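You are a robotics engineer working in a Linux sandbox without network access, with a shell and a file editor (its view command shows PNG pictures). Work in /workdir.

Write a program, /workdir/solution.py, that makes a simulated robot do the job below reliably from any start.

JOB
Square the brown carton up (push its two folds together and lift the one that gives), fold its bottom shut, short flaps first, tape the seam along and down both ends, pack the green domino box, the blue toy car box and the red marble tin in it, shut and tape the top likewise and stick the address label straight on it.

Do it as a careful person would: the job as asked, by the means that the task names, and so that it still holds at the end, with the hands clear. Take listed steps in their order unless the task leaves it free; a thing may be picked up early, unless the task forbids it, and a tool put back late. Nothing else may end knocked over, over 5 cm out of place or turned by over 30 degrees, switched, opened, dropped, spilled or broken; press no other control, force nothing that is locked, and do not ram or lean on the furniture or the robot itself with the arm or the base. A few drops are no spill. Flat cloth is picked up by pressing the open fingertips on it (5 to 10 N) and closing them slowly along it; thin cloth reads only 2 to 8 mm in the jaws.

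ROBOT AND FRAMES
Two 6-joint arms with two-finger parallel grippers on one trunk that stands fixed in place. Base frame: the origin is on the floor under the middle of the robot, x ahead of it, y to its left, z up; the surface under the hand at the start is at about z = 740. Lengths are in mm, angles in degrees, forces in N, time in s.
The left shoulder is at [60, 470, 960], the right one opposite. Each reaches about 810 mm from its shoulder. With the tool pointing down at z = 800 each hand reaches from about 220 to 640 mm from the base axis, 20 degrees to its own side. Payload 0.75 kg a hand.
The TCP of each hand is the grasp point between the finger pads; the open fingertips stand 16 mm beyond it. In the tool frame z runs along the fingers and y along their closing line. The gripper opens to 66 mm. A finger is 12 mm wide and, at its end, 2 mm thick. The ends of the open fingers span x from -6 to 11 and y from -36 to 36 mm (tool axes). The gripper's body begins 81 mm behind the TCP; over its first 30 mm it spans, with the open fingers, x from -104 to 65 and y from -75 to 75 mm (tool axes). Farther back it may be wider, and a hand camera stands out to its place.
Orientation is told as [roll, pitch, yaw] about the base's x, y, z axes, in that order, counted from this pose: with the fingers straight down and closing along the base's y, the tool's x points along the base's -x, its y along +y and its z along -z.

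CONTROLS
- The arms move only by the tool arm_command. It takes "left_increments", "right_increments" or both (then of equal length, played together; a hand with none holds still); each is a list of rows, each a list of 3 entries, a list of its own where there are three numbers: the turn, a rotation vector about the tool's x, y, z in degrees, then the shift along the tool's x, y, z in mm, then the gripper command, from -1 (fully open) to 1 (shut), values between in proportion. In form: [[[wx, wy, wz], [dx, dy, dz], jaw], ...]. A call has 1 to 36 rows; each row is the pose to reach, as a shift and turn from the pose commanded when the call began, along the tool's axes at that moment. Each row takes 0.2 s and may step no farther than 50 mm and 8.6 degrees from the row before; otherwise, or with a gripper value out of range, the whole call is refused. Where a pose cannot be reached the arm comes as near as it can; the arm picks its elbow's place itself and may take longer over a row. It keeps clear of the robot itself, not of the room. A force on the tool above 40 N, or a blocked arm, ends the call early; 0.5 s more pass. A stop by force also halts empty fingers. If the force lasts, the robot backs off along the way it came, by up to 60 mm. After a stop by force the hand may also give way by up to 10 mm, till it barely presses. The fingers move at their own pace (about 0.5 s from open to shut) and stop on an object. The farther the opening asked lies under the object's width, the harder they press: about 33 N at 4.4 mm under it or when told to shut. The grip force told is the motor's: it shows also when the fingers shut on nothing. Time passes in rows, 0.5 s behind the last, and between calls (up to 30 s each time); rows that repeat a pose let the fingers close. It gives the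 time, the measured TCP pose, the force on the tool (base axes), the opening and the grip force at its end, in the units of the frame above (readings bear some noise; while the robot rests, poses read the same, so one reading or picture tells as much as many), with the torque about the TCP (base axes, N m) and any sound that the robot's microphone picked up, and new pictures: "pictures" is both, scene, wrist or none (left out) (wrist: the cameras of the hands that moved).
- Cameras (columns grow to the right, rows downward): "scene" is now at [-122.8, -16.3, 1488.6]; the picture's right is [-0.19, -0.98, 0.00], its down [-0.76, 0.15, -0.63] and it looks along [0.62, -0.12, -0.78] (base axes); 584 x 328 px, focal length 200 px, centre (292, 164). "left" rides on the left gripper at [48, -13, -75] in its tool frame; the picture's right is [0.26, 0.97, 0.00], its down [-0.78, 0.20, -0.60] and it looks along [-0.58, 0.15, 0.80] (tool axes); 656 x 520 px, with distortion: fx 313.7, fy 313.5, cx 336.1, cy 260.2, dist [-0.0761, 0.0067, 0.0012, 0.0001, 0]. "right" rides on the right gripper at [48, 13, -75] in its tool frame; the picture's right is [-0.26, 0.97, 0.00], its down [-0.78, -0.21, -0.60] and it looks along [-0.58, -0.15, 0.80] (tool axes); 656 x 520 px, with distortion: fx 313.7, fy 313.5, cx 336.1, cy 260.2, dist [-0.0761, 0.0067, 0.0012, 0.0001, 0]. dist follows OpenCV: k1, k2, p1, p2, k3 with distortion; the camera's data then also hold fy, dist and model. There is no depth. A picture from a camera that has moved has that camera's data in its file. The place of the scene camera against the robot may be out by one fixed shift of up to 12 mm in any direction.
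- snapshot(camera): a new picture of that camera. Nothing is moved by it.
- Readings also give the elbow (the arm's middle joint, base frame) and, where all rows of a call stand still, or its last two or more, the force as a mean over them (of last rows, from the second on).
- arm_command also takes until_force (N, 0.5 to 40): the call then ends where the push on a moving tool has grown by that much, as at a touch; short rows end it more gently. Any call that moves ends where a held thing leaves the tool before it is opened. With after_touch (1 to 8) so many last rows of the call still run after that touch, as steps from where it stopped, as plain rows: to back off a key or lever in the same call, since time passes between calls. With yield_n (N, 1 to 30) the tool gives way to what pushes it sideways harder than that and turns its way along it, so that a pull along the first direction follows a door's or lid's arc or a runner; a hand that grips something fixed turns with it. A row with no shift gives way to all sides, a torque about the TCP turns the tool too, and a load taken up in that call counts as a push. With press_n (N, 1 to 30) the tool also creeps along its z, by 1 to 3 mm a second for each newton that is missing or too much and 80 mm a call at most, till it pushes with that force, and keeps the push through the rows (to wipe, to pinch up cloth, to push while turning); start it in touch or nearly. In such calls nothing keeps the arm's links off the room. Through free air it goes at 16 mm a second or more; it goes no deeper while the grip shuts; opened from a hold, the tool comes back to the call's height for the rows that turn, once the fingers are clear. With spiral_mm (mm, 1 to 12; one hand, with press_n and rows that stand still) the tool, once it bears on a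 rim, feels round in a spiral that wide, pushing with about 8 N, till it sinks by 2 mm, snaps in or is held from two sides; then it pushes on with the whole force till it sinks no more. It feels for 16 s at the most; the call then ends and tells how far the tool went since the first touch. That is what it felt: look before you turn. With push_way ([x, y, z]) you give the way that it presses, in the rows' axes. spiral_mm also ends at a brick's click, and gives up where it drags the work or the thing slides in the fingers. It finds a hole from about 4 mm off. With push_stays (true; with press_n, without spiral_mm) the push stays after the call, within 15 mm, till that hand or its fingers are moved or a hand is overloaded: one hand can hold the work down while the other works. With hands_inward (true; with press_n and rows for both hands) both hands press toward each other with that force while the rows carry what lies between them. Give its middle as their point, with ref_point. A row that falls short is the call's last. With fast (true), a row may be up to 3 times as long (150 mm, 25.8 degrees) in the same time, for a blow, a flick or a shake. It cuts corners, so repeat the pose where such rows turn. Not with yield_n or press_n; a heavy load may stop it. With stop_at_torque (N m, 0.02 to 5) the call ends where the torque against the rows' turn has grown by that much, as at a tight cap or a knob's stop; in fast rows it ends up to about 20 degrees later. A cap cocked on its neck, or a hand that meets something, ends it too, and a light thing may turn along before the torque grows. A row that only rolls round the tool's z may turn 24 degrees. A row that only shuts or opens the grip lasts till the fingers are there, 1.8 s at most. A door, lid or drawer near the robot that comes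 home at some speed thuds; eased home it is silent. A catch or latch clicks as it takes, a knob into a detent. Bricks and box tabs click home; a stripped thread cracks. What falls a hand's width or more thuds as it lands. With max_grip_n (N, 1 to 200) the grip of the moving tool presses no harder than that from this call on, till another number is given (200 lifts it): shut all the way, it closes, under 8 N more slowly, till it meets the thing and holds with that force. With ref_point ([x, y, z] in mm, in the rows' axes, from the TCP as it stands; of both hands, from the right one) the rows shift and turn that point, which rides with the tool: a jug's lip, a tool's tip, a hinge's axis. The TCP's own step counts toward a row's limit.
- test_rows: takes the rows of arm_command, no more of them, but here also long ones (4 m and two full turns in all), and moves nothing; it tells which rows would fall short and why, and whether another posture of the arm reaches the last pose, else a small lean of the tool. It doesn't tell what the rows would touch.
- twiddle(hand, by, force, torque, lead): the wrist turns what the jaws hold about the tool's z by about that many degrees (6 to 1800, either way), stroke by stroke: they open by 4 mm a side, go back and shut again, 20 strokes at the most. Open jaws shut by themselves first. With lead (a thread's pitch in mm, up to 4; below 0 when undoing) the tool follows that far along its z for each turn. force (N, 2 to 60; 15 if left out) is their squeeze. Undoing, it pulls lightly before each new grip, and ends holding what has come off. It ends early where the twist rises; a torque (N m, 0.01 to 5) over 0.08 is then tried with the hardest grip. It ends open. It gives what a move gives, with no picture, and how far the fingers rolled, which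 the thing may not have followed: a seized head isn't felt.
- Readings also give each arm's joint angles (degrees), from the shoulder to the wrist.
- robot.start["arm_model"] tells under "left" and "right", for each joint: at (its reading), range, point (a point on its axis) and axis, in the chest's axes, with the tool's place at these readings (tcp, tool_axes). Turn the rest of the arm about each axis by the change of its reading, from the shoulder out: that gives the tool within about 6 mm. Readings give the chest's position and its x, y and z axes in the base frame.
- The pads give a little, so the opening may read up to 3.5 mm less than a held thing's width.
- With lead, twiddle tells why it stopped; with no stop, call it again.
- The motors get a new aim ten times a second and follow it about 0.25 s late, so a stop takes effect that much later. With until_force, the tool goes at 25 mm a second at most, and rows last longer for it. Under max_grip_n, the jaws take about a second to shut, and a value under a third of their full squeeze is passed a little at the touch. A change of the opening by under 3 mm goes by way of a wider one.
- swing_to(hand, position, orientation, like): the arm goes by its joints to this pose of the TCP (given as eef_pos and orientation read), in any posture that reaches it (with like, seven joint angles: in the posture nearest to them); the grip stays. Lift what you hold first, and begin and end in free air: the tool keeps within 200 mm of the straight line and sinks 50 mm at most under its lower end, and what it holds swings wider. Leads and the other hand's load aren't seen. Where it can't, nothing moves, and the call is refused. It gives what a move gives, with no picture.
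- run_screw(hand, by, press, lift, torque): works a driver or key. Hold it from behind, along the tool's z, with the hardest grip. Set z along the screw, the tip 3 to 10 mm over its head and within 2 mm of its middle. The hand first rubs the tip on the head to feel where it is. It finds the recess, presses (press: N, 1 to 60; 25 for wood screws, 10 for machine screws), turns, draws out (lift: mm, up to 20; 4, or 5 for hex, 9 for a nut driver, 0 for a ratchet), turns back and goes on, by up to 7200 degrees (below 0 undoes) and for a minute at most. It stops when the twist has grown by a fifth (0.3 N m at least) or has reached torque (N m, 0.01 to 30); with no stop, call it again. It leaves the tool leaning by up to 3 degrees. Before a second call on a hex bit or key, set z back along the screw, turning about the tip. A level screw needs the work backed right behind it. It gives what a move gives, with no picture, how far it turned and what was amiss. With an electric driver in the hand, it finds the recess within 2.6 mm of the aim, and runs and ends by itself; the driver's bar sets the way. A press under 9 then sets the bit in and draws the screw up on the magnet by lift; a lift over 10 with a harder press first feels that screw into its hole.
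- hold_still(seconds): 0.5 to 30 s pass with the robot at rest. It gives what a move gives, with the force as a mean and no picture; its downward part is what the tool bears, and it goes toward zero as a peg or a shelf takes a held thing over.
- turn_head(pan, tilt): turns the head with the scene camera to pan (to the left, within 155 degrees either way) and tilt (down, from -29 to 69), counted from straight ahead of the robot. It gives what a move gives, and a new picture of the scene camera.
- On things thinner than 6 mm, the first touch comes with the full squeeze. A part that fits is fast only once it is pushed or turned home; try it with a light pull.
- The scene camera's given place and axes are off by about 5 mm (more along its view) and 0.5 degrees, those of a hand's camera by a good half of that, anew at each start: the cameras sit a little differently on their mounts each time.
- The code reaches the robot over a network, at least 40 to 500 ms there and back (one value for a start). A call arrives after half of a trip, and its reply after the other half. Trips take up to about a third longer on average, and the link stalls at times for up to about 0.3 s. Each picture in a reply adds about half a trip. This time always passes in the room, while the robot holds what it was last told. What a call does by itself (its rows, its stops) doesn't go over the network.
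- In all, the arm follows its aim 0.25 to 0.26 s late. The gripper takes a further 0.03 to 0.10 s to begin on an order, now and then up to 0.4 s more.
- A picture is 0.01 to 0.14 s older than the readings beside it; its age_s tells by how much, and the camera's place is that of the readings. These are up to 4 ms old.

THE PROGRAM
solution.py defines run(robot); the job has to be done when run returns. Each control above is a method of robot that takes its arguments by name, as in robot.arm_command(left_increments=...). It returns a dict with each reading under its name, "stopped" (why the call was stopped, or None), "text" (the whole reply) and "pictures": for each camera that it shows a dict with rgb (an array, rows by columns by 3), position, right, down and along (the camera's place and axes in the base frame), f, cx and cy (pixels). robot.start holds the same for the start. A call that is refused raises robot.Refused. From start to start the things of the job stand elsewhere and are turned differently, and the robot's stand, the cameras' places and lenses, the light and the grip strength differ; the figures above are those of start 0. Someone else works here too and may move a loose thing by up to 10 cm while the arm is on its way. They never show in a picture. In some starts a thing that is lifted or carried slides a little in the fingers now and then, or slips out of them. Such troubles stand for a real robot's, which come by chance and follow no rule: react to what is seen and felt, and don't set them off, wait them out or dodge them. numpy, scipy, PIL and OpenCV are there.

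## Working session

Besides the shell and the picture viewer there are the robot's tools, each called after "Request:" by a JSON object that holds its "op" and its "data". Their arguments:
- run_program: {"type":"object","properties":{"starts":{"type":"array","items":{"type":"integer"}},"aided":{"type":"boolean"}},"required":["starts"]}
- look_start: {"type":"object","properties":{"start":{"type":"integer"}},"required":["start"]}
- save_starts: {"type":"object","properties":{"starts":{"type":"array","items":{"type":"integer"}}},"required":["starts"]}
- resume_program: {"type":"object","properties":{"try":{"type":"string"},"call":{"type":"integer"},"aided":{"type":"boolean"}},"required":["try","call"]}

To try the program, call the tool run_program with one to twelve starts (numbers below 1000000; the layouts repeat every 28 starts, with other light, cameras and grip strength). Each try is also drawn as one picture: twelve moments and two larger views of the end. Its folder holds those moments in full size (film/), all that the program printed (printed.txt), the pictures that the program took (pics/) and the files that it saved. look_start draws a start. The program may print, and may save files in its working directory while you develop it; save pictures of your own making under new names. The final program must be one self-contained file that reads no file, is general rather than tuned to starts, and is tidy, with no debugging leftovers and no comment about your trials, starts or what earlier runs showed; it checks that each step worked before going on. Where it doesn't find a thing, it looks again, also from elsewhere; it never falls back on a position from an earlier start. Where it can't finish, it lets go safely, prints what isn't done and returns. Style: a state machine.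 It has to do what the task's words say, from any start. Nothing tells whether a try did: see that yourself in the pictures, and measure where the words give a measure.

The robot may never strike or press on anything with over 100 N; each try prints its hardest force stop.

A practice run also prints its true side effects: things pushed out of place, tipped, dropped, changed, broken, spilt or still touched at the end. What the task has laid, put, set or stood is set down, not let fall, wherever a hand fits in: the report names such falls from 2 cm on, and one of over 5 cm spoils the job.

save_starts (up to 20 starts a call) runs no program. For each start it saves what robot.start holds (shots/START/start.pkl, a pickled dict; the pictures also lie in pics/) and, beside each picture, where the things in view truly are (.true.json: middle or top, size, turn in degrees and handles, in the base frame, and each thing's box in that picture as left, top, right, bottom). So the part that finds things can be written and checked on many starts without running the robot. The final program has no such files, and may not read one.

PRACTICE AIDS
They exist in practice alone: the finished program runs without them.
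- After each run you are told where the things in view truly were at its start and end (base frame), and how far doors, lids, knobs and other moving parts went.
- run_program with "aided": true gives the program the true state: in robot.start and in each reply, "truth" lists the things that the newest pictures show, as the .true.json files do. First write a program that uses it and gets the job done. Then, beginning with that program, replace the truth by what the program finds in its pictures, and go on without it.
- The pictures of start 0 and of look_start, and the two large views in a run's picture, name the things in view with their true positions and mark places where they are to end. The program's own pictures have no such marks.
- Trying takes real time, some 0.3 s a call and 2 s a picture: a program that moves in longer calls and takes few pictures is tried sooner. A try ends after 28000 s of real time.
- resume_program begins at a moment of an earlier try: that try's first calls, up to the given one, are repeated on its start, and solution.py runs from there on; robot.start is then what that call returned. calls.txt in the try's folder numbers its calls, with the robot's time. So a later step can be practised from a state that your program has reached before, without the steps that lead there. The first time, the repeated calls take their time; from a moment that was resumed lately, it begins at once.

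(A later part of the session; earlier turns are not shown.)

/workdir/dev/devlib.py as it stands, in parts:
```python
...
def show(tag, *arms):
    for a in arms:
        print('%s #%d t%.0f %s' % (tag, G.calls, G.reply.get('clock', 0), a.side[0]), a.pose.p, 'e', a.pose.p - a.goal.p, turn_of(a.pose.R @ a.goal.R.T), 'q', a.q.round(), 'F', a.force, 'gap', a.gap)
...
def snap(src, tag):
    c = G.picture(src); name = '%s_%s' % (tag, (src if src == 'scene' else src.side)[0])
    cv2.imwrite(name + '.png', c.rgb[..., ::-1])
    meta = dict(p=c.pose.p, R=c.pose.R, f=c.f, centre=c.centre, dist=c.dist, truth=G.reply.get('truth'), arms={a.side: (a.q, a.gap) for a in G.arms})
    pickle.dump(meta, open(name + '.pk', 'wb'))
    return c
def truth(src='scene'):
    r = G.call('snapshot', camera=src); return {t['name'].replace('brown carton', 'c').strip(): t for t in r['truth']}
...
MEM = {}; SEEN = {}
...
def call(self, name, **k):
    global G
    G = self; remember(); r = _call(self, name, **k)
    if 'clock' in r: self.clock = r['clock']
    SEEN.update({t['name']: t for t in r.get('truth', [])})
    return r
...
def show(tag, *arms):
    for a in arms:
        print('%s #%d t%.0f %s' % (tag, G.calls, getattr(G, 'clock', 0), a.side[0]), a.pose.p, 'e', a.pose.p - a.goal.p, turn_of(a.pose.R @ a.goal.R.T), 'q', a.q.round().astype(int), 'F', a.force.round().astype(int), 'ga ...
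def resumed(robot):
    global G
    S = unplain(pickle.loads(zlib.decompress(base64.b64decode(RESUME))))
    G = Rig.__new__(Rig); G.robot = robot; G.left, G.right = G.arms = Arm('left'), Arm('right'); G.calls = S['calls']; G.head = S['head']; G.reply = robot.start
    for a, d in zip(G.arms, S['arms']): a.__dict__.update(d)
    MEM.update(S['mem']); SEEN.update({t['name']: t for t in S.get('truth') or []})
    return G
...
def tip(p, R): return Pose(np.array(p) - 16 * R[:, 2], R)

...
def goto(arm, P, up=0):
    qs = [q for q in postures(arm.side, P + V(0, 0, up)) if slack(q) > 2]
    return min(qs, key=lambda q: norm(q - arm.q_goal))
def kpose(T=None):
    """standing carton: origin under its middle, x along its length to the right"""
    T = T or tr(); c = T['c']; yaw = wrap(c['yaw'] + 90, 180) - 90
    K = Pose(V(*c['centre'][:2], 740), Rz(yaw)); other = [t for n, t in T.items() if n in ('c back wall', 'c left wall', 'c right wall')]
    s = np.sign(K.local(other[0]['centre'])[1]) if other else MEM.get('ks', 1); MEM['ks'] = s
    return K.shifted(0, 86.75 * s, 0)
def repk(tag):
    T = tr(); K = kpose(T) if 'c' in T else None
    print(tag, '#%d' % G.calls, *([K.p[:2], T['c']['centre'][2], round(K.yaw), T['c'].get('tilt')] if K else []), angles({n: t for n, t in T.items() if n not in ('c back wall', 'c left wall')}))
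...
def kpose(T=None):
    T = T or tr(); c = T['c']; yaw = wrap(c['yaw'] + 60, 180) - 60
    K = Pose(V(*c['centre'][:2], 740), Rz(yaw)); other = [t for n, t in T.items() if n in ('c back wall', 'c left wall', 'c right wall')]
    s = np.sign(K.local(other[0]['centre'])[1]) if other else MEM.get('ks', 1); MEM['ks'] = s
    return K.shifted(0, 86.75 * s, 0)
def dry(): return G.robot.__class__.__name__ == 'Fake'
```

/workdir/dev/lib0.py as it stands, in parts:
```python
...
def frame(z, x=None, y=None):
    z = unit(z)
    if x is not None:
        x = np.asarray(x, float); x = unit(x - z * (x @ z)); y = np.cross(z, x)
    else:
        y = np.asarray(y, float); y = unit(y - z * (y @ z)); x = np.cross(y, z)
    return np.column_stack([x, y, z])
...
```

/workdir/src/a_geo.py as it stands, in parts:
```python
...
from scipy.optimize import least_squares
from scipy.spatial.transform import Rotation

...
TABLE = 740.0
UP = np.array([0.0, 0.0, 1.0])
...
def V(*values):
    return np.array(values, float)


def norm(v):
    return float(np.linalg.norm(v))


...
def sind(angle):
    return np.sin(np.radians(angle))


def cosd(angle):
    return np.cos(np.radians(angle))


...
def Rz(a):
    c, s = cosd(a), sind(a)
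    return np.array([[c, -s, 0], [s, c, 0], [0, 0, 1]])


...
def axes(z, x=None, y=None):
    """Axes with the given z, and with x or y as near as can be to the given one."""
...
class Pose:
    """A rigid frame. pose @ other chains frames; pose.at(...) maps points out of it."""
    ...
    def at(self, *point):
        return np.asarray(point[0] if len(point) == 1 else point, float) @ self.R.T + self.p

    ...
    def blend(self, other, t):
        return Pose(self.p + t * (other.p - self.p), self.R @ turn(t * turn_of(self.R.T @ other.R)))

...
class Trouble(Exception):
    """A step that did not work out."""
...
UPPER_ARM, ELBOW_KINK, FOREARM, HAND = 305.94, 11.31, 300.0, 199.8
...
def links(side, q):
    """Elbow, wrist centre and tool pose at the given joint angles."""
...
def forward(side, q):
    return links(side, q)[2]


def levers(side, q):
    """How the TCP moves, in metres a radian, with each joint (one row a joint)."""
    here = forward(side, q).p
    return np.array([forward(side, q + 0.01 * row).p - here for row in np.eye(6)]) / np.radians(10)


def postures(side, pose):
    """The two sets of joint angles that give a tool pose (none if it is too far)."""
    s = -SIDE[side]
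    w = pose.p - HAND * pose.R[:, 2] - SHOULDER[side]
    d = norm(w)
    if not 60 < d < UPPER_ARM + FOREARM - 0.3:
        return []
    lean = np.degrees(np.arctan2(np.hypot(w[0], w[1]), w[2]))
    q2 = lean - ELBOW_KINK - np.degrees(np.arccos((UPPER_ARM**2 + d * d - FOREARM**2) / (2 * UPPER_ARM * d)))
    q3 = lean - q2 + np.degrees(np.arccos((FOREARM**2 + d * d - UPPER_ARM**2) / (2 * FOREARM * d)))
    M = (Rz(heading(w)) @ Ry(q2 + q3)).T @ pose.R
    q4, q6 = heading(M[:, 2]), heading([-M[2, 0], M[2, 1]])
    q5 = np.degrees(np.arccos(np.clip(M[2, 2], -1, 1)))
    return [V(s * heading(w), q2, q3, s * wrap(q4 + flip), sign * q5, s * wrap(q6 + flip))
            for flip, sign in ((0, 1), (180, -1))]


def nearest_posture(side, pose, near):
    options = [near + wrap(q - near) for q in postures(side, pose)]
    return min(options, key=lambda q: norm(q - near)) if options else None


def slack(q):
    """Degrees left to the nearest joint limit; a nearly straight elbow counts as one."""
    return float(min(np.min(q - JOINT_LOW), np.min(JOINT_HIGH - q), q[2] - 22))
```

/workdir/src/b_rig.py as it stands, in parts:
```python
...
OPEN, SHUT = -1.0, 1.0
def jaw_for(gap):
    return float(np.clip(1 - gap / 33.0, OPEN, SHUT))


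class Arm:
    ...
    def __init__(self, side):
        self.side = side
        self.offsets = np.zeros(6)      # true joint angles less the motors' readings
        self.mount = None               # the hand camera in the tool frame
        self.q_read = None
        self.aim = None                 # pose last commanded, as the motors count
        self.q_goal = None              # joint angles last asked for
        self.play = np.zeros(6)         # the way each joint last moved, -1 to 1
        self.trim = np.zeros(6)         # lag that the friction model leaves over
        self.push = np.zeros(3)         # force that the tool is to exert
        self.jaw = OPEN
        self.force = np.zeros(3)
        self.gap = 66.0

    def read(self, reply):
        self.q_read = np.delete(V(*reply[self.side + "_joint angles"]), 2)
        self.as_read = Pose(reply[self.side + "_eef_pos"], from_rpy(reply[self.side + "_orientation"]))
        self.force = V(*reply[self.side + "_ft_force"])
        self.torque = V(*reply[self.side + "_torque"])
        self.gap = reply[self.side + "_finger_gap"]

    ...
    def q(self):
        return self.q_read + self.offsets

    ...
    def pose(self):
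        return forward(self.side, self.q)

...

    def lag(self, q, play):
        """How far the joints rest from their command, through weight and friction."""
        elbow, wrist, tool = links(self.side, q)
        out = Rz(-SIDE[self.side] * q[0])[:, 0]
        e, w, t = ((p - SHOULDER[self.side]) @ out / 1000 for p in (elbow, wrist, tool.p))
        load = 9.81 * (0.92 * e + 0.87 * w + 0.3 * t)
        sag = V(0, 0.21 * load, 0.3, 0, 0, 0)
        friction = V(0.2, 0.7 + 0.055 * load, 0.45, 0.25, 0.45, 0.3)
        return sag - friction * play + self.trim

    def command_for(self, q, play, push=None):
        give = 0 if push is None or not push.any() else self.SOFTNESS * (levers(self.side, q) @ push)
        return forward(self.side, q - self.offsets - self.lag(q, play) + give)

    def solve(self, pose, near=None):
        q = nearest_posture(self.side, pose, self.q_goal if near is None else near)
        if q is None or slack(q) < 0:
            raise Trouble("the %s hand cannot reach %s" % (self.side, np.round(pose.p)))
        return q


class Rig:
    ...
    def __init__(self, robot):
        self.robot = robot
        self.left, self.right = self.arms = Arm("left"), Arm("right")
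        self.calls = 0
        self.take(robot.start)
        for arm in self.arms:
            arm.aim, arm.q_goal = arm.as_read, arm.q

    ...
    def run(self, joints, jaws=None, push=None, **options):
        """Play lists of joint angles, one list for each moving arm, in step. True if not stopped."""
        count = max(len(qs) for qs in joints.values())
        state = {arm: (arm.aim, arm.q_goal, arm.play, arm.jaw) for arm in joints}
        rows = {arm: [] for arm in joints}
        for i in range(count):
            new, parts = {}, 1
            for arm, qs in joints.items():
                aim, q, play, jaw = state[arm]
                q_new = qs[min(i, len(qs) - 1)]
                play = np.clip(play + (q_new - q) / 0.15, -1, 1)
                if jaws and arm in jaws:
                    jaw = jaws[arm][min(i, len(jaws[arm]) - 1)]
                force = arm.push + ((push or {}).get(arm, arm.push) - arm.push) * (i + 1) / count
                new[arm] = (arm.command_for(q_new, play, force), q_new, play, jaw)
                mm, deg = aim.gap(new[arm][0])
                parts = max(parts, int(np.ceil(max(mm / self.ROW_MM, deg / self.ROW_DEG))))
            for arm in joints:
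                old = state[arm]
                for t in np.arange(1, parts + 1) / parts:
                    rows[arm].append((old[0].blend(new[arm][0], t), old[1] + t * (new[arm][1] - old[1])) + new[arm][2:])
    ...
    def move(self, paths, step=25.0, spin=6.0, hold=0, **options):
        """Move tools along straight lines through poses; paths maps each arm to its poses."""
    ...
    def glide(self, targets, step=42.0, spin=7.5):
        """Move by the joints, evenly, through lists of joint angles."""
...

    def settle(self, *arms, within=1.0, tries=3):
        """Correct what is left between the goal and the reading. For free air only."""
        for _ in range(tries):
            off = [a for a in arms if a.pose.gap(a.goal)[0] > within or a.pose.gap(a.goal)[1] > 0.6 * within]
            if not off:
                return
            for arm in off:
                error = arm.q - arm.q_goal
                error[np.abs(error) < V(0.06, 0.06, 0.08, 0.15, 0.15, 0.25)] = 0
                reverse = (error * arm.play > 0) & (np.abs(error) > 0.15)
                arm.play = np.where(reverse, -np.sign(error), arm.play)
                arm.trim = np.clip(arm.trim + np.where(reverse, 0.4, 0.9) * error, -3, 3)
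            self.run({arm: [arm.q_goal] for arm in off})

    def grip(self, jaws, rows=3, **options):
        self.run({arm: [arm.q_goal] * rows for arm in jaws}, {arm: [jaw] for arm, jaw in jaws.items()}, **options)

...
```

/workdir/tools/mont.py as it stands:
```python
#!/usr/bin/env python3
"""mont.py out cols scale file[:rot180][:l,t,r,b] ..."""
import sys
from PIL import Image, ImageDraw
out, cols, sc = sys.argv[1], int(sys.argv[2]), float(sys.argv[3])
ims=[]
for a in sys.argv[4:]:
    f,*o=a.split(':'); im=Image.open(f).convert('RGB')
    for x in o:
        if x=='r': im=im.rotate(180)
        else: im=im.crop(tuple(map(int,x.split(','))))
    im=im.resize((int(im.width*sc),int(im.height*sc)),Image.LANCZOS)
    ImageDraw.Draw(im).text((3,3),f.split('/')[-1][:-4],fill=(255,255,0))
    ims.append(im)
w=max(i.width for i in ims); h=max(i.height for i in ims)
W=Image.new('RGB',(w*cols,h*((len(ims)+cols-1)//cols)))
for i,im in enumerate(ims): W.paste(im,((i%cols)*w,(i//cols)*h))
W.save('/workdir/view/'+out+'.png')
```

```bash
cd /workdir && cat > tools/lag4.py <<'EOF'
import pickle, numpy as np, sys
exec(open('src/a_geo.py').read())
np.set_printoptions(precision=3, suppress=True, linewidth=200)
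def tq(side,q,pt):
    f=lambda q: pt(*links(side,q))[2]
    return np.array([-(f(q+0.01*r)-f(q)) for r in np.eye(6)])/np.radians(10)
X=[]
for s in (7,0,3):
    for x in pickle.load(open('runs/036_start%d/lag.pk'%s,'rb')):
        if x['kind']=='hold': continue
        x['g']=np.array([tq(x['side'],x['cmd'],p) for p in (lambda e,w,t:e, lambda e,w,t:w, lambda e,w,t:t.p, lambda e,w,t:w+100*t.R[:,0])]); x['g'][3]-=x['g'][1]; X.append(x)
for j in range(6):
    dd=[x for x in X if abs(x['step'][j])>1.9]
    y=np.array([x['q'][j]-x['cmd'][j] for x in dd]); sg=np.sign([x['step'][j] for x in dd]); g=np.array([x['g'][:,j] for x in dd])
    load=9.81*g[:,:3]@V(.92,.87,.3)
    for name,A in (('full',np.column_stack([np.ones(len(y)),g,sg,sg*abs(load)])),('simple',np.column_stack([np.ones(len(y)),load,sg,sg*abs(load)]))):
        c=np.linalg.lstsq(A,y,rcond=None)[0]; print(j+1,name,c,'res %.3f'%(y-A@c).std())
EOF
python3 tools/lag4.py; cat tools/mk tools/dry tools/last; cat dev/e11.py dev/e14.py
```

```text
1 full [ 0.015  0.     0.     0.     0.    -0.181  0.   ] res 0.150
1 simple [ 0.015  0.    -0.181  0.   ] res 0.150
2 full [ 0.352  1.616  0.817  0.859 -0.236 -0.52  -0.098] res 0.177
2 simple [ 0.313  0.165 -0.519 -0.098] res 0.179
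3 full [-0.113 -0.     1.093  0.311  0.405 -0.729  0.09 ] res 0.264
3 simple [-0.156  0.13  -0.725  0.089] res 0.264
4 full [ 0.016  0.     0.     2.587 -1.112 -0.16  -0.228] res 0.220
4 simple [ 0.014  0.857 -0.145 -0.249] res 0.228
5 full [ 0.032  0.    -0.     0.735 -0.787 -0.26  -0.064] res 0.213
5 simple [ 0.052  0.259 -0.258 -0.069] res 0.215
6 full [-0.045  0.     0.     0.    -0.6   -0.201  0.   ] res 0.272
6 simple [-0.043  0.    -0.2    0.   ] res 0.274
#!/usr/bin/env python3
# mk exp.py [run call]: build a dev solution
import sys, glob, pickle, zlib, base64, time, py_compile
src = ''.join(open(f).read() for f in sorted(glob.glob('/workdir/src/[a-y]_*.py'))) + open('/workdir/dev/devlib.py').read() + open('/workdir/dev/' + sys.argv[1]).read()
if len(sys.argv) > 2:
    d = glob.glob('/workdir/runs/%s*' % sys.argv[2])[0]
    H = pickle.load(open(d + '/hist.pk', 'rb')); print(d.split('/')[-1])
    src += '\nRESUME = %r\n' % base64.b64encode(zlib.compress(pickle.dumps(H[int(sys.argv[3])])))
src += '\nrun = dev_run\n'
open('/workdir/solution.py', 'w').write(src); py_compile.compile('/workdir/solution.py', doraise=True); print('built', time.strftime('%T'))
#!/usr/bin/env python3
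"""kinematic dry run of solution.py (resumed dev programs): catches code errors and unreachable poses"""
import os, sys, io, contextlib
os.makedirs('/tmp/dry', exist_ok=True); src = open('/workdir/solution.py').read(); os.chdir('/tmp/dry')
ns = {}; exec(compile(src, 'solution.py', 'exec'), ns); globals().update({k: v for k, v in ns.items() if not k.startswith('__')})
S = unplain(pickle.loads(zlib.decompress(base64.b64decode(RESUME))))
class Fake:
    Refused = RuntimeError
    def __init__(s): s.q = {a['side']: a['q_read'] for a in S['arms']}; s.start = s.reply(); s.warn = set()
    def reply(s, cam=None):
        r = dict(stopped=None, text='', clock=0, truth=S.get('truth') or [], pictures={})
        G = ns.get('G')
        for i, h in enumerate(('left', 'right')):
            P = forward(h, s.q[h])
            r.update({h + '_joint angles': np.insert(s.q[h], 2, 0), h + '_eef_pos': P.p, h + '_orientation': to_rpy(P.R), h + '_ft_force': [0, 0, 0], h + '_torque': [0, 0, 0], h + '_finger_gap': 20, h + '_grip_force': 0})
        if cam: r['pictures'][cam] = dict(rgb=np.zeros((520, 656, 3), np.uint8), f=313, cx=328, cy=260, position=[0, 0, 1400], along=[0, 0, -1], right=[0, -1, 0])
        return r
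    def snapshot(s, camera): return s.reply(camera)
    def __getattr__(s, n): return lambda **k: s.reply()
_send = Rig.send; _swing = Rig.swing; STAT = {}
def note(arm, q):
    st = STAT.setdefault(arm.side, dict(slack=999, q5=999)); st['slack'] = min(st['slack'], slack(q)); st['q5'] = min(st['q5'], abs(q[4]))
    if abs(q[4]) < 8 or slack(q) < 3: print('   !!', arm.side, 'call', ns['G'].calls, q.round())
BODY = np.array([(x, y, z) for x in (-18, 18) for y in (-78, 78) for z in (-75, -112)] + [(x, y, z) for x in (35, 62) for y in (-34, 34) for z in (-75, -110)] + [(x, y, z) for x in (-115, -58) for y in (-21, 21) for z in (-88, -155)] + [(x, y, -200) for x in (-28, 28) for y in (-28, 28)])
def clear(arm, qs):
    P = np.array([forward(arm.side, q).at(BODY) for q in qs]).reshape(-1, 3)
    st = np.hypot(np.maximum(P[:, 0] - 213, 0), np.maximum(P[:, 2] - 833, 0)).min()
    if st < 15 or P[:, 2].min() < 752: print('   !!', arm.side, 'call', ns['G'].calls, 'stand %.0f low %.0f' % (st, P[:, 2].min()))
def send(self, rows, options):
    for arm, r in rows.items():
        clear(arm, [x[1] for x in r])
        note(arm, min((x[1] for x in r), key=lambda q: min(slack(q), abs(q[4]) - 5))); self.robot.q[arm.side] = r[-1][1] - arm.offsets
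    return _send(self, rows, options)
def swing(self, arm, q): note(arm, q); self.robot.q[arm.side] = q - arm.offsets; return _swing(self, arm, q)
Rig.send = send; Rig.swing = swing
out = io.StringIO()
with contextlib.redirect_stdout(out): ns['run'](Fake())
L = [l for l in out.getvalue().split('\n') if l.strip()]
if 'v' not in sys.argv[1:]:
    k = [i for i, l in enumerate(L) if 'Traceback' in l or 'File "' in l]
    L = [l for l in L[:k[0] if k else None] if '!!' in l or l.startswith('D ')] + (L[max(k[0] - 1, 0):] if k else [])
print('\n'.join(l[:200] for l in L)); print('dry', {k: {a: round(b) for a, b in v.items()} for k, v in STAT.items()}, 'calls', ns['G'].calls)
#!/bin/bash
d=$(ls -dt /workdir/runs/0* | head -1); ln -sfn $d /workdir/L; date +%T; echo $d; grep -v '^ *$' $d/printed.txt | cut -c1-${1:-220}
def main(robot):
    g = resumed(robot); L, R = g.arms
    truth(); K = kpose(); u = K.R[:, 0]; repk('start')
    def sq(s, B, out): return tip(B.at(s * (123.75 + out), 0, 153), axes(B.R @ V(-s, 0, 0), x=B.R @ V(0, -1, 0)))
    two = lambda B, out: {L: sq(-1, B, out), R: sq(1, B, out)}
    g.move(two(K, 0), step=8); g.run({L: [L.q_goal] * 3, R: [R.q_goal] * 3}, push={L: 8 * u, R: -8 * u})
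    K2 = Pose((370, -60, 740), Rz(-90))
    g.move(two(K + 15 * UP, 0), step=8); g.move(two(K2 + 15 * UP, 0)); g.move(two(K2 - 2 * UP, 0), step=5)
    g.run({L: [L.q_goal] * 2, R: [R.q_goal] * 2}, push={L: 0 * u, R: 0 * u}); g.move(two(K2, 40), step=10)
    truth(); K = kpose(); u = K.R[:, 0]; repk('moved')
    def hand(s, phi, r=62, off=0):
        lean = np.interp(phi, (0, 90, 135), (32, 22, 8))
        n = V(s * cosd(phi), 0, sind(phi))
        p = V(s * 122, 0, 183) + r * V(-s * sind(phi), 0, cosd(phi)) + n * (1.75 + off + 6 * abs(cosd(phi + lean)))
        return tip(K.at(p), axes(K.R @ V(-s * sind(lean), 0, -cosd(lean)), x=-s * u))
    both = lambda *a, **k: {L: hand(-1, *a, **k), R: hand(1, *a, **k)}
    g.move({L: L.goal + V(0, 10, 80), R: R.goal + V(0, -10, 80)}, jaws={L: [SHUT], R: [SHUT]})
    P = both(0, off=25); g.glide({a: goto(a, P[a]) for a in g.arms}); g.settle(L, R); show('beside', L, R)
    def sweep(a, b, off=0):
        path = [both(p, off=off) for p in np.linspace(a, b, int(abs(b - a) / 7.5) + 2)]
        g.move({arm: [p[arm] for p in path] for arm in g.arms})
    g.move(both(0, off=3), step=8); at = 0
    for top in (45, 90, 110, 122, 135):
        sweep(at, top); repk('top %d' % top)
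        at = max(0, top - 70); sweep(top, at, 3); repk('  rest'); g.call('hold_still', seconds=5); repk('  5s')
    snap('scene', 'a')
def main(robot):
    g = resumed(robot); L, R = g.arms
    GUN = Pose((521, -446, 769), Rz(-10))
    P = tip(GUN.at(-26, -17, -24), axes(GUN.R @ V(sind(30), 0, -cosd(30)), x=GUN.R[:, 0]))
    print(postures('right', P))
    q = [q for q in postures('right', P + V(-20, 0, 90)) if slack(q) > 2]; print(q)
    g.swing(R, max(q, key=lambda q: q[4])); g.grip({R: jaw_for(44)}); g.move({R: P}, step=10); g.settle(R); show('at', R); snap(R, 'at')
    g.grip({R: SHUT}); show('grip', R); MEM['gun'] = R.pose.inv() @ GUN; repg('grip', R)
    g.move({R: P + V(0, 0, 40)}, step=5); repg('lift', R)
    g.move({R: P + V(0, 0, 170)}); repg('lift', R); snap('scene', 'lift'); repg('lift', R)
    d = V(-1, 0, 0); tool = lambda p, a: gun_at(p, d, a) @ MEM['gun'].inv()
    print([postures('right', tool((500, -290, 850), a)) for a in (0, 45, 90, 135)], R.q)
    g.glide({R: goto(R, tool((500, -290, 860), 20))}); repg('upright', R); snap('scene', 'up'); repg('upright', R)
```

```bash
cd /workdir && python3 - <<'EOF'
import re
s=open('src/a_geo.py').read()
a=s.index('def levers'); b=s.index('def postures')
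s=s[:a]+'''def levers(side, q):
    """How elbow, wrist and TCP move with each joint, in metres a radian: [joint, point, axis]."""
    def points(angles):
        elbow, wrist, tool = links(side, angles)
        return np.array([elbow, wrist, tool.p])
    return (np.array([points(q + 0.01 * row) for row in np.eye(6)]) - points(q)) / np.radians(10)


'''+s[b:]
open('src/a_geo.py','w').write(s)
s=open('src/b_rig.py').read()
a=s.index('    def lag('); b=s.index('    def solve(')
s=s[:a]+'''    def command_for(self, q, play, push=(0, 0, 0)):
        """The pose to command so that weight, friction and the push leave the joints at q."""
        arms = levers(self.side, q)
        load = -9.81 * arms[:, :, 2] @ self.MASSES
        sag = V(0, 0.31, -0.16, 0, 0.05, 0) + V(0, 0.165, 0.13, 0.86, 0.26, 0) * load
        friction = V(0.18, 0.52, 0.43, 0.15, 0.26, 0.2) + V(0, 0.098, 0, 0.25, 0.07, 0) * np.abs(load)
        give = self.SOFTNESS * (arms[:, 2] @ push)
        return forward(self.side, q - self.offsets - sag + friction * play - self.trim + give)

'''+s[b:]
s=s.replace('''per N m

''','''per N m
    MASSES = V(0.92, 0.87, 0.3)                      # kg, as if at elbow, wrist and TCP

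''',1)
a=s.index('                reverse = '); b=s.index('            self.run({arm: [arm.q_goal] for arm in off})')
s=s[:a]+'''                reverse = error * arm.play > 0
                error[reverse & (np.abs(error) < 0.25)] = 0
                arm.play = np.where(error != 0, -np.sign(error), arm.play)
                arm.trim = np.clip(np.where(reverse & (error != 0), -0.1 * np.sign(error), arm.trim + error), -2, 2)
'''+s[b:]
s=s.replace("                play = np.clip(play + (q_new - q) / 0.15, -1, 1)\n","                play = np.clip(play + (q_new - q) / 0.15, -1, 1)\n                arm.trim = arm.trim * np.exp(-np.abs(q_new - q) / 4)\n")
open('src/b_rig.py','w').write(s)
EOF
cat > dev/e19.py <<'EOF'
def main(robot):
    g = resumed(robot); L, R = g.arms
    truth(); K = kpose(); repk('start'); H = 183
    lean = 15
    def hand(K, s, u, z, w=-20):
        """fingertips' middle at (s*u, w, z); box side toward -w, leaning toward +w"""
        side = MEM['side'][s]
        return tip(K.at(s * u, side * w, z), axes(K.R @ V(0, -side * sind(lean), -cosd(lean)), x=K.R @ V(0, side, 0)))
    MEM['side'] = {-1: -1, 1: -1}
    two = lambda K, *a: {L: hand(K, -1, *a), R: hand(K, 1, *a)}
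    g.move({L: L.goal + V(0, 20, 90), R: R.goal + V(0, -20, 90)}, jaws={L: [OPEN], R: [OPEN]})
    P = two(K, 185, H + 50); g.glide({a: goto(a, P[a]) for a in g.arms}); show('beside', L, R); g.settle(L, R); show('settled', L, R)
    g.move(two(K, 103, H + 45), step=10); repk('in'); show('in', L, R)
    g.move(two(K, 103, H - 30), step=10); repk('down'); show('down', L, R); snap('scene', 'down'); snap(L, 'down')
    for gap in (45, 30, 20, 12):
        g.move(two(K, 125 + 11 * (gap - 12) / 54 - gap / 2, H - 30), jaws={a: [jaw_for(gap)] for a in g.arms}, hold=2)
        repk('gap %d' % gap); print('   ', [(a.gap, g.reply[a.side + '_grip_force']) for a in g.arms])
    show('pinched', L, R); snap('scene', 'pinch')
    K2 = Pose((380, -70, 740), Rz(-35))
    g.move(two(K + 15 * UP, 119, H - 30), step=8); repk('lifted')
    path = [two((K + 15 * UP).blend(K2 + 15 * UP, t), 119, H - 30) for t in np.linspace(0, 1, 9)[1:]]
    g.move({a: [p[a] for p in path] for a in g.arms}); repk('turned'); g.move(two(K2, 119, H - 30), step=5); repk('set')
    g.move(two(K2, 112, H - 30), jaws={a: [jaw_for(44)] for a in g.arms}, hold=2); repk('open')
    g.move(two(K2, 112, H + 40), step=10); repk('up'); g.move(two(K2, 160, H + 120)); truth(); repk('out'); snap('scene', 'out')
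EOF
tools/mk e19.py 027 107 && tools/dry
```

```text
027_start7
built 19:23:25
Traceback (most recent call last):
  File "solution.py", line 514, in dev_run
    try: main(robot)
         ~~~~^^^^^^^
  File "solution.py", line 550, in main
    truth(); K = kpose(); repk('start'); H = 183
                 ~~~~~^^
  File "solution.py", line 543, in kpose
    T = T or tr(); c = T['c']; yaw = wrap(c['yaw'] + 60, 180) - 60
                       ~^^^^^
KeyError: 'c'
dry {} calls 108
```

```bash
cd /workdir && sed -i 's/truth(); K = kpose(); repk(.start.); H = 183/truth(); K = Pose((372.7, -54.5, 740), Rz(-89)) if dry() else kpose(); repk("start"); H = 183/' dev/e19.py && tools/mk e19.py 027 107 && tools/dry v | cut -c1-170 | tail -32
```

```text
027_start7
built 19:23:34
start #108 
beside #110 t0 l [385.3 130.7 988.5] e [0. 0. 0.] [0. 0. 0.] q [ 51  16  84 -12  71  55] F [0 0 0] gap 20
beside #110 t0 r [ 391.8 -239.2  988.5] e [0. 0. 0.] [ 0. -0.  0.] q [ 39   2 102 -10  64  42] F [0 0 0] gap 20
settled #110 t0 l [385.3 130.7 988.5] e [0. 0. 0.] [0. 0. 0.] q [ 51  16  84 -12  71  55] F [0 0 0] gap 20
settled #110 t0 r [ 391.8 -239.2  988.5] e [0. 0. 0.] [ 0. -0.  0.] q [ 39   2 102 -10  64  42] F [0 0 0] gap 20
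in #111 
in #111 t0 l [386.8  48.8 983.5] e [0. 0. 0.] [0. 0. 0.] q [ 57  31  62 -13  80  59] F [0 0 0] gap 20
in #111 t0 r [ 390.4 -157.2  983.5] e [0. 0. 0.] [0. 0. 0.] q [ 48  13  89 -12  68  51] F [0 0 0] gap 20
down #112 
down #112 t0 l [386.8  48.8 908.5] e [0. 0. 0.] [0. 0. 0.] q [ 57  33  72 -14  68  62] F [0 0 0] gap 20
down #112 t0 r [ 390.4 -157.2  908.5] e [0. 0. 0.] [0. 0. 0.] q [ 48  17  98 -13  55  54] F [0 0 0] gap 20
gap 45 #115 
    [(20, 0), (20, 0)]
gap 30 #116 
    [(20, 0), (20, 0)]
gap 20 #117 
    [(20, 0), (20, 0)]
gap 12 #118 
    [(20, 0), (20, 0)]
pinched #118 t0 l [386.5  64.8 908.5] e [0. 0. 0.] [0. 0. 0.] q [ 56  30  77 -14  65  62] F [0 0 0] gap 20
pinched #118 t0 r [ 390.6 -173.2  908.5] e [0. 0. 0.] [0. 0. 0.] q [ 47  15 101 -13  54  53] F [0 0 0] gap 20
lifted #120 
turned #121 
set #122 
open #123 
up #124 
out #126 
dry {'left': {'slack': 13, 'q5': 65}, 'right': {'slack': 16, 'q5': 54}} calls 127
```

Request:
{"op": "resume_program", "data": {"try": "027_start7", "call": 107, "aided": true}}

```text
start 7: the program ran to its end; ended at 240 s after 23 calls; force stops 0; side effects: none; picture: runs/037_start7/film.png
truly, at the start (base frame, mm): brown carton middle [426.0, -65.0, 742.0], turned -90.0 degrees; green domino box middle [370.0, 183.0, 758.0], turned 28.0 degrees; brown carton inside top [381.0, -65.0, 828.0], turned -90.0 degrees; blue toy car box middle [471.0, 357.0, 760.0], turned -71.0 degrees; red marble tin middle [294.0, -446.0, 766.0], turned -81.0 degrees; address label middle [579.0, 170.0, 815.0], turned -119.0 degrees; brown carton front bottom flap middle [332.0, -65.0, 742.0], turned to 0.0 degrees (shut 90.0, open 0.0); brown carton left bottom flap middle [336.0, -29.0, 749.0],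 turned to 0.0 degrees (shut 90.0, open 0.0); brown carton back bottom flap middle [332.0, -234.0, 752.0], turned to 0.0 degrees (shut 90.0, open 0.0); brown carton left wall middle [426.0, -30.0, 749.0], turned to 2.0 degrees (shut 90.0, open 0.0); brown carton back wall middle [425.0, -235.0, 752.0], turned to 178.0 degrees (shut 90.0, open 0.0); brown carton front top flap middle [520.0, -65.0, 742.0], turned to 0.0 degrees (shut 90.0, open 0.0); brown carton left top flap middle [516.0, -30.0, 749.0], turned to 0.0 degrees (shut 90.0, open 0.0); brown carton back top flap middle [519.0, -235.0, 752.0], turned to 0.0 degrees (shut 90.0, open 0.0); label feeder middle [607.0, 154.0, 777.0], turned -119.0 degrees; red tape gun middle [521.0, -446.0, 769.0], turned -10.0 degrees
truly, at the end (base frame, mm): brown carton middle [242.0, -76.0, 876.0], turned -57.0 degrees; green domino box middle [370.0, 183.0, 758.0], turned 28.0 degrees; brown carton inside top [315.0, -29.0, 921.0], turned -57.0 degrees; blue toy car box middle [471.0, 357.0, 760.0], turned -71.0 degrees; red marble tin middle [294.0, -446.0, 766.0], turned -81.0 degrees; address label middle [579.0, 170.0, 815.0], turned -119.0 degrees; brown carton left bottom flap middle [272.0, 36.0, 935.0], turned to 74.0 degrees (shut 90.0, open 0.0); brown carton front bottom flap middle [242.0, -77.0, 970.0], turned to -0.4 degrees (shut 90.0, open 0.0); brown carton back bottom flap middle [390.0, 15.0, 970.0], turned to -0.7 degrees (shut 90.0, open 0.0); brown carton right bottom flap middle [368.0, -111.0, 957.0], turned to 38.3 degrees (shut 90.0, open 0.0); brown carton left wall middle [250.0, 72.0, 876.0], turned to 88.7 degrees (shut 90.0, open 0.0); brown carton back wall middle [390.0, 14.0, 876.0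], turned to 91.3 degrees (shut 90.0, open 0.0); brown carton right wall middle [382.0, -133.0, 876.0], turned to 88.7 degrees (shut 90.0, open 0.0); brown carton left top flap middle [250.0, 72.0, 787.0], turned to -0.0 degrees (shut 90.0, open 0.0); brown carton front top flap middle [242.0, -76.0, 783.0], turned to 0.8 degrees (shut 90.0, open 0.0); brown carton right top flap middle [382.0, -134.0, 787.0], turned to -0.0 degrees (shut 90.0, open 0.0)
truly, parts that move: brown carton front bottom flap turns from 90 (shut) to 0 (open) degrees: 0 at the start, -6.8 to 0.8 on the way, -0.4 at the end; brown carton left bottom flap turns from 90 (shut) to 0 (open) degrees: 0 at the start, 0 to 128 on the way, 74 at the end; brown carton back bottom flap turns from 90 (shut) to 0 (open) degrees: 0 at the start, -3 to 0 on the way, -0.7 at the end; brown carton left wall turns from 90 (shut) to 0 (open) degrees: 2 at the start, 2 to 88.9 on the way, 88.7 at the end; brown carton back wall turns from 90 (shut) to 0 (open) degrees: 178 at the start, 91.1 to 178 on the way, 91.3 at the end; brown carton front top flap turns from 90 (shut) to 0 (open) degrees: 0 at the start, -8.4 to 1.5 on the way, 0.8 at the end; brown carton left top flap turns from 90 (shut) to 0 (open) degrees: 0 at the start, 0 to 0 on the way, -0 at the end; brown carton back top flap turns from 90 (shut) to 0 (open) degrees: 0 at the start, -0.3 to 9.6 on the way, 0.1 at the end
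```

```bash
cd /workdir && tools/last 190
```

```text
19:24:56
/workdir/runs/037_start7
start #108 [372.7 -54.5] 876.0 -89 90 fb=1 ft=-1 rw=88
beside #110 t211 l [384.7 130.3 989. ] e [-0.6 -0.5  0.5] [-0.5  0.3 -0.1] q [ 51  16  84 -12  71  55] F [ 0 -1 -2] gap 65.8
beside #110 t211 r [ 390.8 -238.6  988.6] e [-1.   0.5  0.2] [0.2 0.  0.1] q [ 39   2 102 -10  64  42] F [ 0  0 -2] gap 66.1
settled #113 t214 l [386.4 130.2 991.6] e [ 1.  -0.5  3.1] [-0.3 -0.6 -0. ] q [ 51  16  83 -13  71  55] F [ 5 -5  0] gap 65.8
settled #113 t214 r [ 392.2 -238.2  990.8] e [0.3 1.  2.3] [ 0.2 -0.5  0.2] q [ 40   2 102 -11  64  42] F [5 5 1] gap 66.1
in #114 [375.8 -10. ] 876.0 -90 90 fb=-1 lb=30 rb=22 rw=87
in #114 t216 l [389.6  51.6 984.6] e [2.8 2.8 1.1] [ 0.4 -0.6  0.2] q [ 57  30  62 -14  80  59] F [-5  9 -3] gap 65.8
in #114 t216 r [ 393.4 -160.5  984.1] e [ 3.  -3.3  0.7] [-0.6 -0.5 -0.1] q [ 48  13  89 -13  68  51] F [-4 -6  0] gap 65.6
down #115 [388.8  -6. ] 876.0 -90 90 bb=-2 fb=-7 ft=-8 lb=78 rb=60 rw=86
down #115 t219 l [400.1  48.1 948.7] e [13.3 -0.7 40.3] [-2.1 -4.5 -1.6] q [ 57  30  70 -16  68  61] F [ 4 -2 39] gap 65.8
down #115 t219 r [ 406.  -159.7  945.3] e [15.6 -2.5 36.9] [ 2.9 -4.2 -1.3] q [ 47  14  96 -15  55  55] F [ 3 -9 32] gap 64.5
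gap 45 #118 [378.8 -11. ] 876.0 -90 90 bb=-1 bt=3 ft=-2 lb=125 rb=75 rw=88
    [(45.0, 0.0), (45.6, 2.6)]
gap 30 #119 [376.8 -11. ] 876.0 -90 90 bb=-1 bt=2 ft=-1 lb=128 rb=39 rw=88
    [(29.8, 0.1), (29.7, 0.1)]
gap 20 #120 [376.8 -10. ] 877.0 -90 90 bb=-1 bt=1 lb=127 rb=39 rw=88
    [(19.8, 0.1), (19.7, 0.0)]
gap 12 #121 [375.8 -10. ] 877.0 -90 90 bb=-1 bt=1 lb=126 rb=39 rw=88
    [(12.3, 0.2), (11.8, 0.1)]
pinched #121 t226 l [388.   63.4 915.4] e [ 1.5 -1.4  7. ] [-0.7 -0.8 -0.5] q [ 56  30  77 -14  65  62] F [ 4 -8  2] gap 12.3
pinched #121 t226 r [ 391.4 -172.6  918.3] e [0.7 0.6 9.9] [ 0.8 -1.   0.1] q [ 47  14 101 -13  54  53] F [2 2 2] gap 11.8
lifted #123 [376.7  -2.5] 876.0 -89 90 bb=-1 bt=1 lb=110 rb=38 rw=88
turned #124 [319.9 -40.9] 876.0 -61 90 bb=-2 ft=2 lb=107 rb=38 rw=88
set #125 [320.9 -40.9] 877.0 -61 90 bb=-3 ft=1 lb=121 rb=38 rw=88
open #126 [311.4 -31.3] 878.0 -59 89 bb=-1 ft=1 lb=118 rb=38 rw=89
up #127 [314.8 -28.8] 876.0 -57 90 bb=-1 ft=1 lb=74 rb=38 rw=89
out #129 [314.8 -28.8] 876.0 -57 90 bb=-1 ft=1 lb=74 rb=38 rw=89
```

```bash
cd /workdir && ls L L/film && cat L/calls.txt | tail -24 | cut -c1-150 && python3 tools/mont.py a 2 1 L/down_s.png L/down_l.png
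```

```text
L:
calls.txt
down_l.pk
down_l.png
down_s.pk
down_s.png
film
film.png
hist.pk
out_s.pk
out_s.png
pics
pinch_s.pk
pinch_s.png
printed.txt
solution.py

L/film:
00_203s.png
01_203s.png
02_204s.png
03_204s.png
04_217s.png
05_219s.png
06_226s.png
07_239s.png
08_239s.png
09_239s.png
10_240s.png
11_240s.png
107 203.4 s snapshot
108 204.0 s snapshot
109 205.9 s arm_command
110 210.6 s arm_command
111 211.7 s arm_command
112 212.7 s arm_command
113 213.8 s arm_command
114 216.5 s arm_command
115 218.9 s arm_command
116 219.3 s snapshot
117 219.8 s snapshot
118 221.5 s arm_command
119 223.0 s arm_command
120 224.4 s arm_command
121 225.9 s arm_command
122 226.2 s snapshot
123 227.7 s arm_command
124 231.9 s arm_command
125 233.5 s arm_command
126 235.0 s arm_command
127 237.2 s arm_command
128 238.9 s arm_command
129 239.2 s snapshot
130 239.8 s snapshot
```

View /workdir/runs/037_start7/film.png

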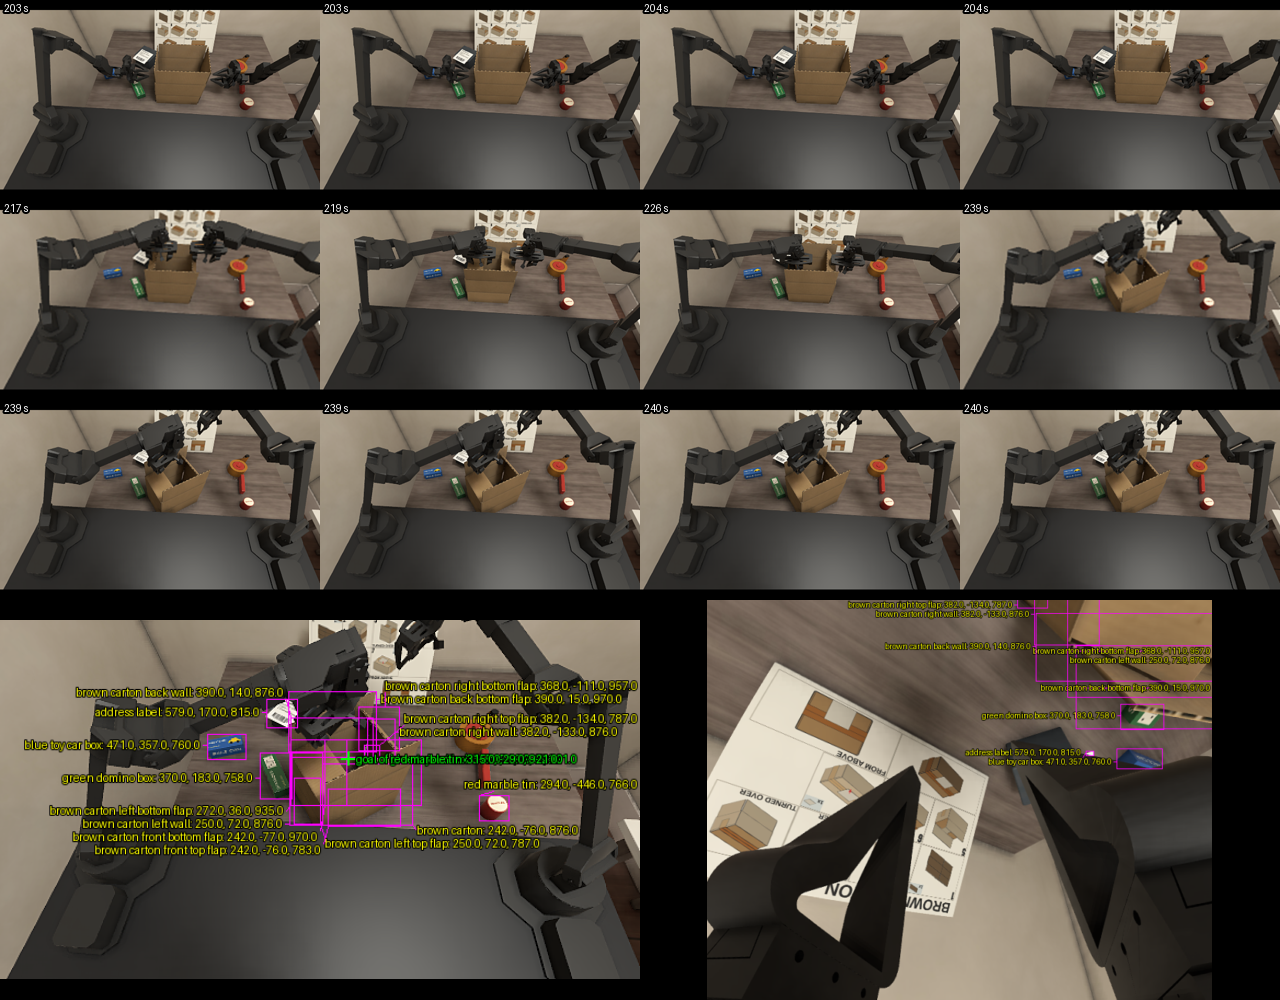

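```bash
cd /workdir && cat > src/b2_route.py <<'EOF'

# ---------------------------------------------------------------- finding a free way


def lattice(xs, ys, zs):
    return np.array([(x, y, z) for x in xs for y in ys for z in zs], float)


GRIPPER_BODY = np.vstack([lattice((-18, 18), np.linspace(-78, 78, 5), (-75, -112)),
                          lattice((62,), (-34, 0, 34), (-75, -110)),
                          lattice((-115, -86, -58), (-21, 21), (-88, -120, -155)),
                          lattice((-32, 32), (-32, 32), (-150, -200))])


def hand_points(gap):
    """Points on the outside of a hand, in the tool frame. The fingers are wedges."""
    fingers = [lattice((-6 - 0.25 * d, 11 + 0.25 * d), np.array([-1, 1]) * (gap / 2 + 2 + 0.3 * d), (16 - d,))
               for d in (0, 22, 44, 66)]
    return np.vstack(fingers + [GRIPPER_BODY])


class Block:
    """A box to keep clear of, given by two opposite corners in a frame."""

    def __init__(self, frame, low, high):
        self.frame, self.low, self.high = frame, V(*low), V(*high)

    def distance(self, points):
        local = self.frame.local(points)
        beyond = np.maximum(self.low - local, local - self.high)
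        return np.linalg.norm(np.maximum(beyond, 0), axis=-1) + np.minimum(beyond.max(-1), 0)


ORIGIN = Pose((0, 0, 0))
FURNITURE = [Block(ORIGIN, (0, -2000, 0), (2000, 2000, TABLE)), Block(ORIGIN, (-500, -800, 0), (213, 800, 833))]


def clearance(arm, q, blocks):
    """The least distance from hand, load and forearm to any of the blocks."""
    elbow, wrist, tool = links(arm.side, q)
    outline = tool.at(np.vstack([hand_points(arm.gap), arm.load]))
    forearm = np.linspace(elbow, wrist, 6)
    return min(min(b.distance(outline).min(), b.distance(forearm).min() - 40) for b in blocks)


def blocks_of(arm):
    """An arm where it stands, as blocks for the other one to avoid."""
    elbow, wrist, tool = links(arm.side, arm.q_goal)
    blocks = [Block(tool, (-25, -60, -80), (30, 60, 16)), Block(tool, (-115, -80, -215), (62, 80, -75)),
              Block(Pose(elbow, axes(wrist - elbow, x=UP)), (-40, -40, -40), (40, 40, FOREARM + 40))]
    return blocks + ([Block(tool, arm.load.min(0), arm.load.max(0))] if len(arm.load) else [])


def joint_length(a, b):
    return norm((a - b) * V(1, 1, 0.8, 0.4, 0.5, 0.25))


def find_route(arm, target, blocks, margin=28.0):
    """Joint angles to pass, the target last, that keep the arm clear of the blocks."""
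    nodes = [arm.q_goal, target]
    ends = [(forward(arm.side, q), clearance(arm, q, blocks)) for q in nodes]

    def free(q):
        tool = forward(arm.side, q)
        needed = min([margin] + [room - 4 + 0.15 * norm(tool.p - pose.p) for pose, room in ends])
        return slack(q) >= 0 and clearance(arm, q, blocks) >= needed

    def open_between(a, b):
        steps = np.linspace(a, b, int(joint_length(a, b) / 1.5) + 2)
        return all(free(q) for q in np.random.default_rng(0).permutation(steps))

    random = np.random.default_rng(0)
    shut = set()
    for _ in range(8):
        while True:
            cost = np.array([[0 if (i, j) in shut else joint_length(a, b) + 10 for j, b in enumerate(nodes)]
                             for i, a in enumerate(nodes)])
            before = shortest_path(cost, indices=0, return_predecessors=True)[1]
            if before[1] < 0:
                break
            way = [1]
            while way[0]:
                way.insert(0, before[way[0]])
            blocked = next(((i, j) for i, j in zip(way, way[1:]) if not open_between(nodes[i], nodes[j])), None)
            if blocked is None:
                return [nodes[i] for i in way[1:]]
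            shut |= {blocked, blocked[::-1]}
        for t in np.repeat((0, 0.5, 1), 5):
            q = nodes[0] + t * (target - nodes[0]) + random.normal(V(-6, -14, 0, 0, 0, 0), V(10, 10, 12, 10, 14, 10))
            if free(q):
                nodes.append(q)
    raise Trouble("there is no free way for the %s arm" % arm.side)
EOF
mv src/b2_route.py src/b_route.py && mv src/b_rig.py src/c_rig.py && mv src/c_cam.py src/d_cam.py && grep -l "b_rig\|c_cam" tools/* 
python3 - <<'EOF'
s=open('/workdir/src/a_geo.py').read()
s=s.replace("from scipy.spatial.transform","from scipy.sparse.csgraph import shortest_path\nfrom scipy.spatial.transform")
open('/workdir/src/a_geo.py','w').write(s)
s=open('/workdir/src/c_rig.py').read()
s=s.replace("        self.gap = 66.0\n","        self.gap = 66.0\n        self.load = np.zeros((0, 3))    # points on what the hand holds, in the tool frame\n")
s=s.replace("        self.calls = 0\n","        self.calls = 0\n        self.things = {}                # blocks to keep clear of, by name\n")
s=s.replace('''    def settle(''','''    def other(self, arm):
        return self.left if arm is self.right else self.right

    def obstacles(self, arm):
        return FURNITURE + list(self.things.values()) + blocks_of(self.other(arm))

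    def posture_for(self, arm, poses):
        """Joint angles for the first pose, such that the others can follow without a wrist flip."""
        best = None
        for first in postures(arm.side, poses[0]):
            qs = [first]
            for a, b in zip(poses, poses[1:]):
                for t in (0.25, 0.5, 0.75, 1):
                    qs.append(None if qs[-1] is None else nearest_posture(arm.side, a.blend(b, t), qs[-1]))
            if qs[-1] is not None and min(map(slack, qs)) >= 0:
                cost = joint_length(first, arm.q_goal) + 8 * max(12 - min(map(slack, qs)), 0) + 40 * (first[4] < 0)
                if best is None or cost < best[0]:
                    best = cost, first
        if best is None:
            raise Trouble("the %s hand cannot reach %s" % (arm.side, np.round(poses[0].p)))
        return best[1]

    def travel(self, arm, *poses):
        """Go round all obstacles to the first pose. The other poses are the ones to follow."""
        target = self.posture_for(arm, poses) if isinstance(poses[0], Pose) else poses[0]
        return self.glide({arm: find_route(arm, target, self.obstacles(arm))})

    def settle(''')
open('/workdir/src/c_rig.py','w').write(s)
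s=open('/workdir/dev/devlib.py').read()
s=s.replace("G.head = S['head']; G.reply = robot.start","G.head = S['head']; G.reply = robot.start; G.things = {}")
s+='''
def carton_block(K, top=275): G.things['carton'] = Block(K, (-126, -91, 0), (126, 91, top))
'''
open('/workdir/dev/devlib.py','w').write(s)
EOF
sed -i 's/b_rig/c_rig/; s/c_cam/d_cam/' $(grep -l "b_rig\|c_cam" tools/*) 2>/dev/null
python3 - <<'EOF'
s=open('/workdir/dev/e19.py').read()
s=s.replace("""    g.move({L: L.goal + V(0, 20, 90), R: R.goal + V(0, -20, 90)}, jaws={L: [OPEN], R: [OPEN]})
    P = two(K, 185, H + 50); g.glide({a: goto(a, P[a]) for a in g.arms}); show('beside', L, R); g.settle(L, R); show('settled', L, R)
    g.move(two(K, 103, H + 45), step=10); repk('in'); show('in', L, R)
    g.move(two(K, 103, H - 30), step=10); repk('down'); show('down', L, R); snap('scene', 'down'); snap(L, 'down')
""","""    g.grip({L: OPEN, R: OPEN}); carton_block(K)
    P = two(K, 190, H + 50)
    for a in g.arms: g.travel(a, P[a]); repk('travel')
    for u in (150, 130, 115, 103): g.move(two(K, u, H + 45), step=10); repk('in %d' % u)
    K1 = kpose() if not dry() else K
    g.move(two(K1, 103, H + 45), step=10); repk('centred')
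    g.move(two(K1, 103, H + 5), step=10); repk('down'); g.call('hold_still', seconds=30)
    g.move(two(K1, 103, H + 50), step=10); repk('up after 30 s'); K = kpose() if not dry() else K
    g.move(two(K, 103, H + 50), step=10); g.move(two(K, 103, H - 30), step=10); repk('down'); show('down', L, R); snap('scene', 'down'); snap(L, 'down')
""")
open('/workdir/dev/e19.py','w').write(s)
EOF
tools/mk e19.py 027 107 && time tools/dry
```

```text
027_start7
built 19:26:38

dry {'left': {'slack': 13, 'q5': 65}, 'right': {'slack': 16, 'q5': 54}} calls 136
real	0m2.064s
user	0m1.859s
sys	0m0.186s
```

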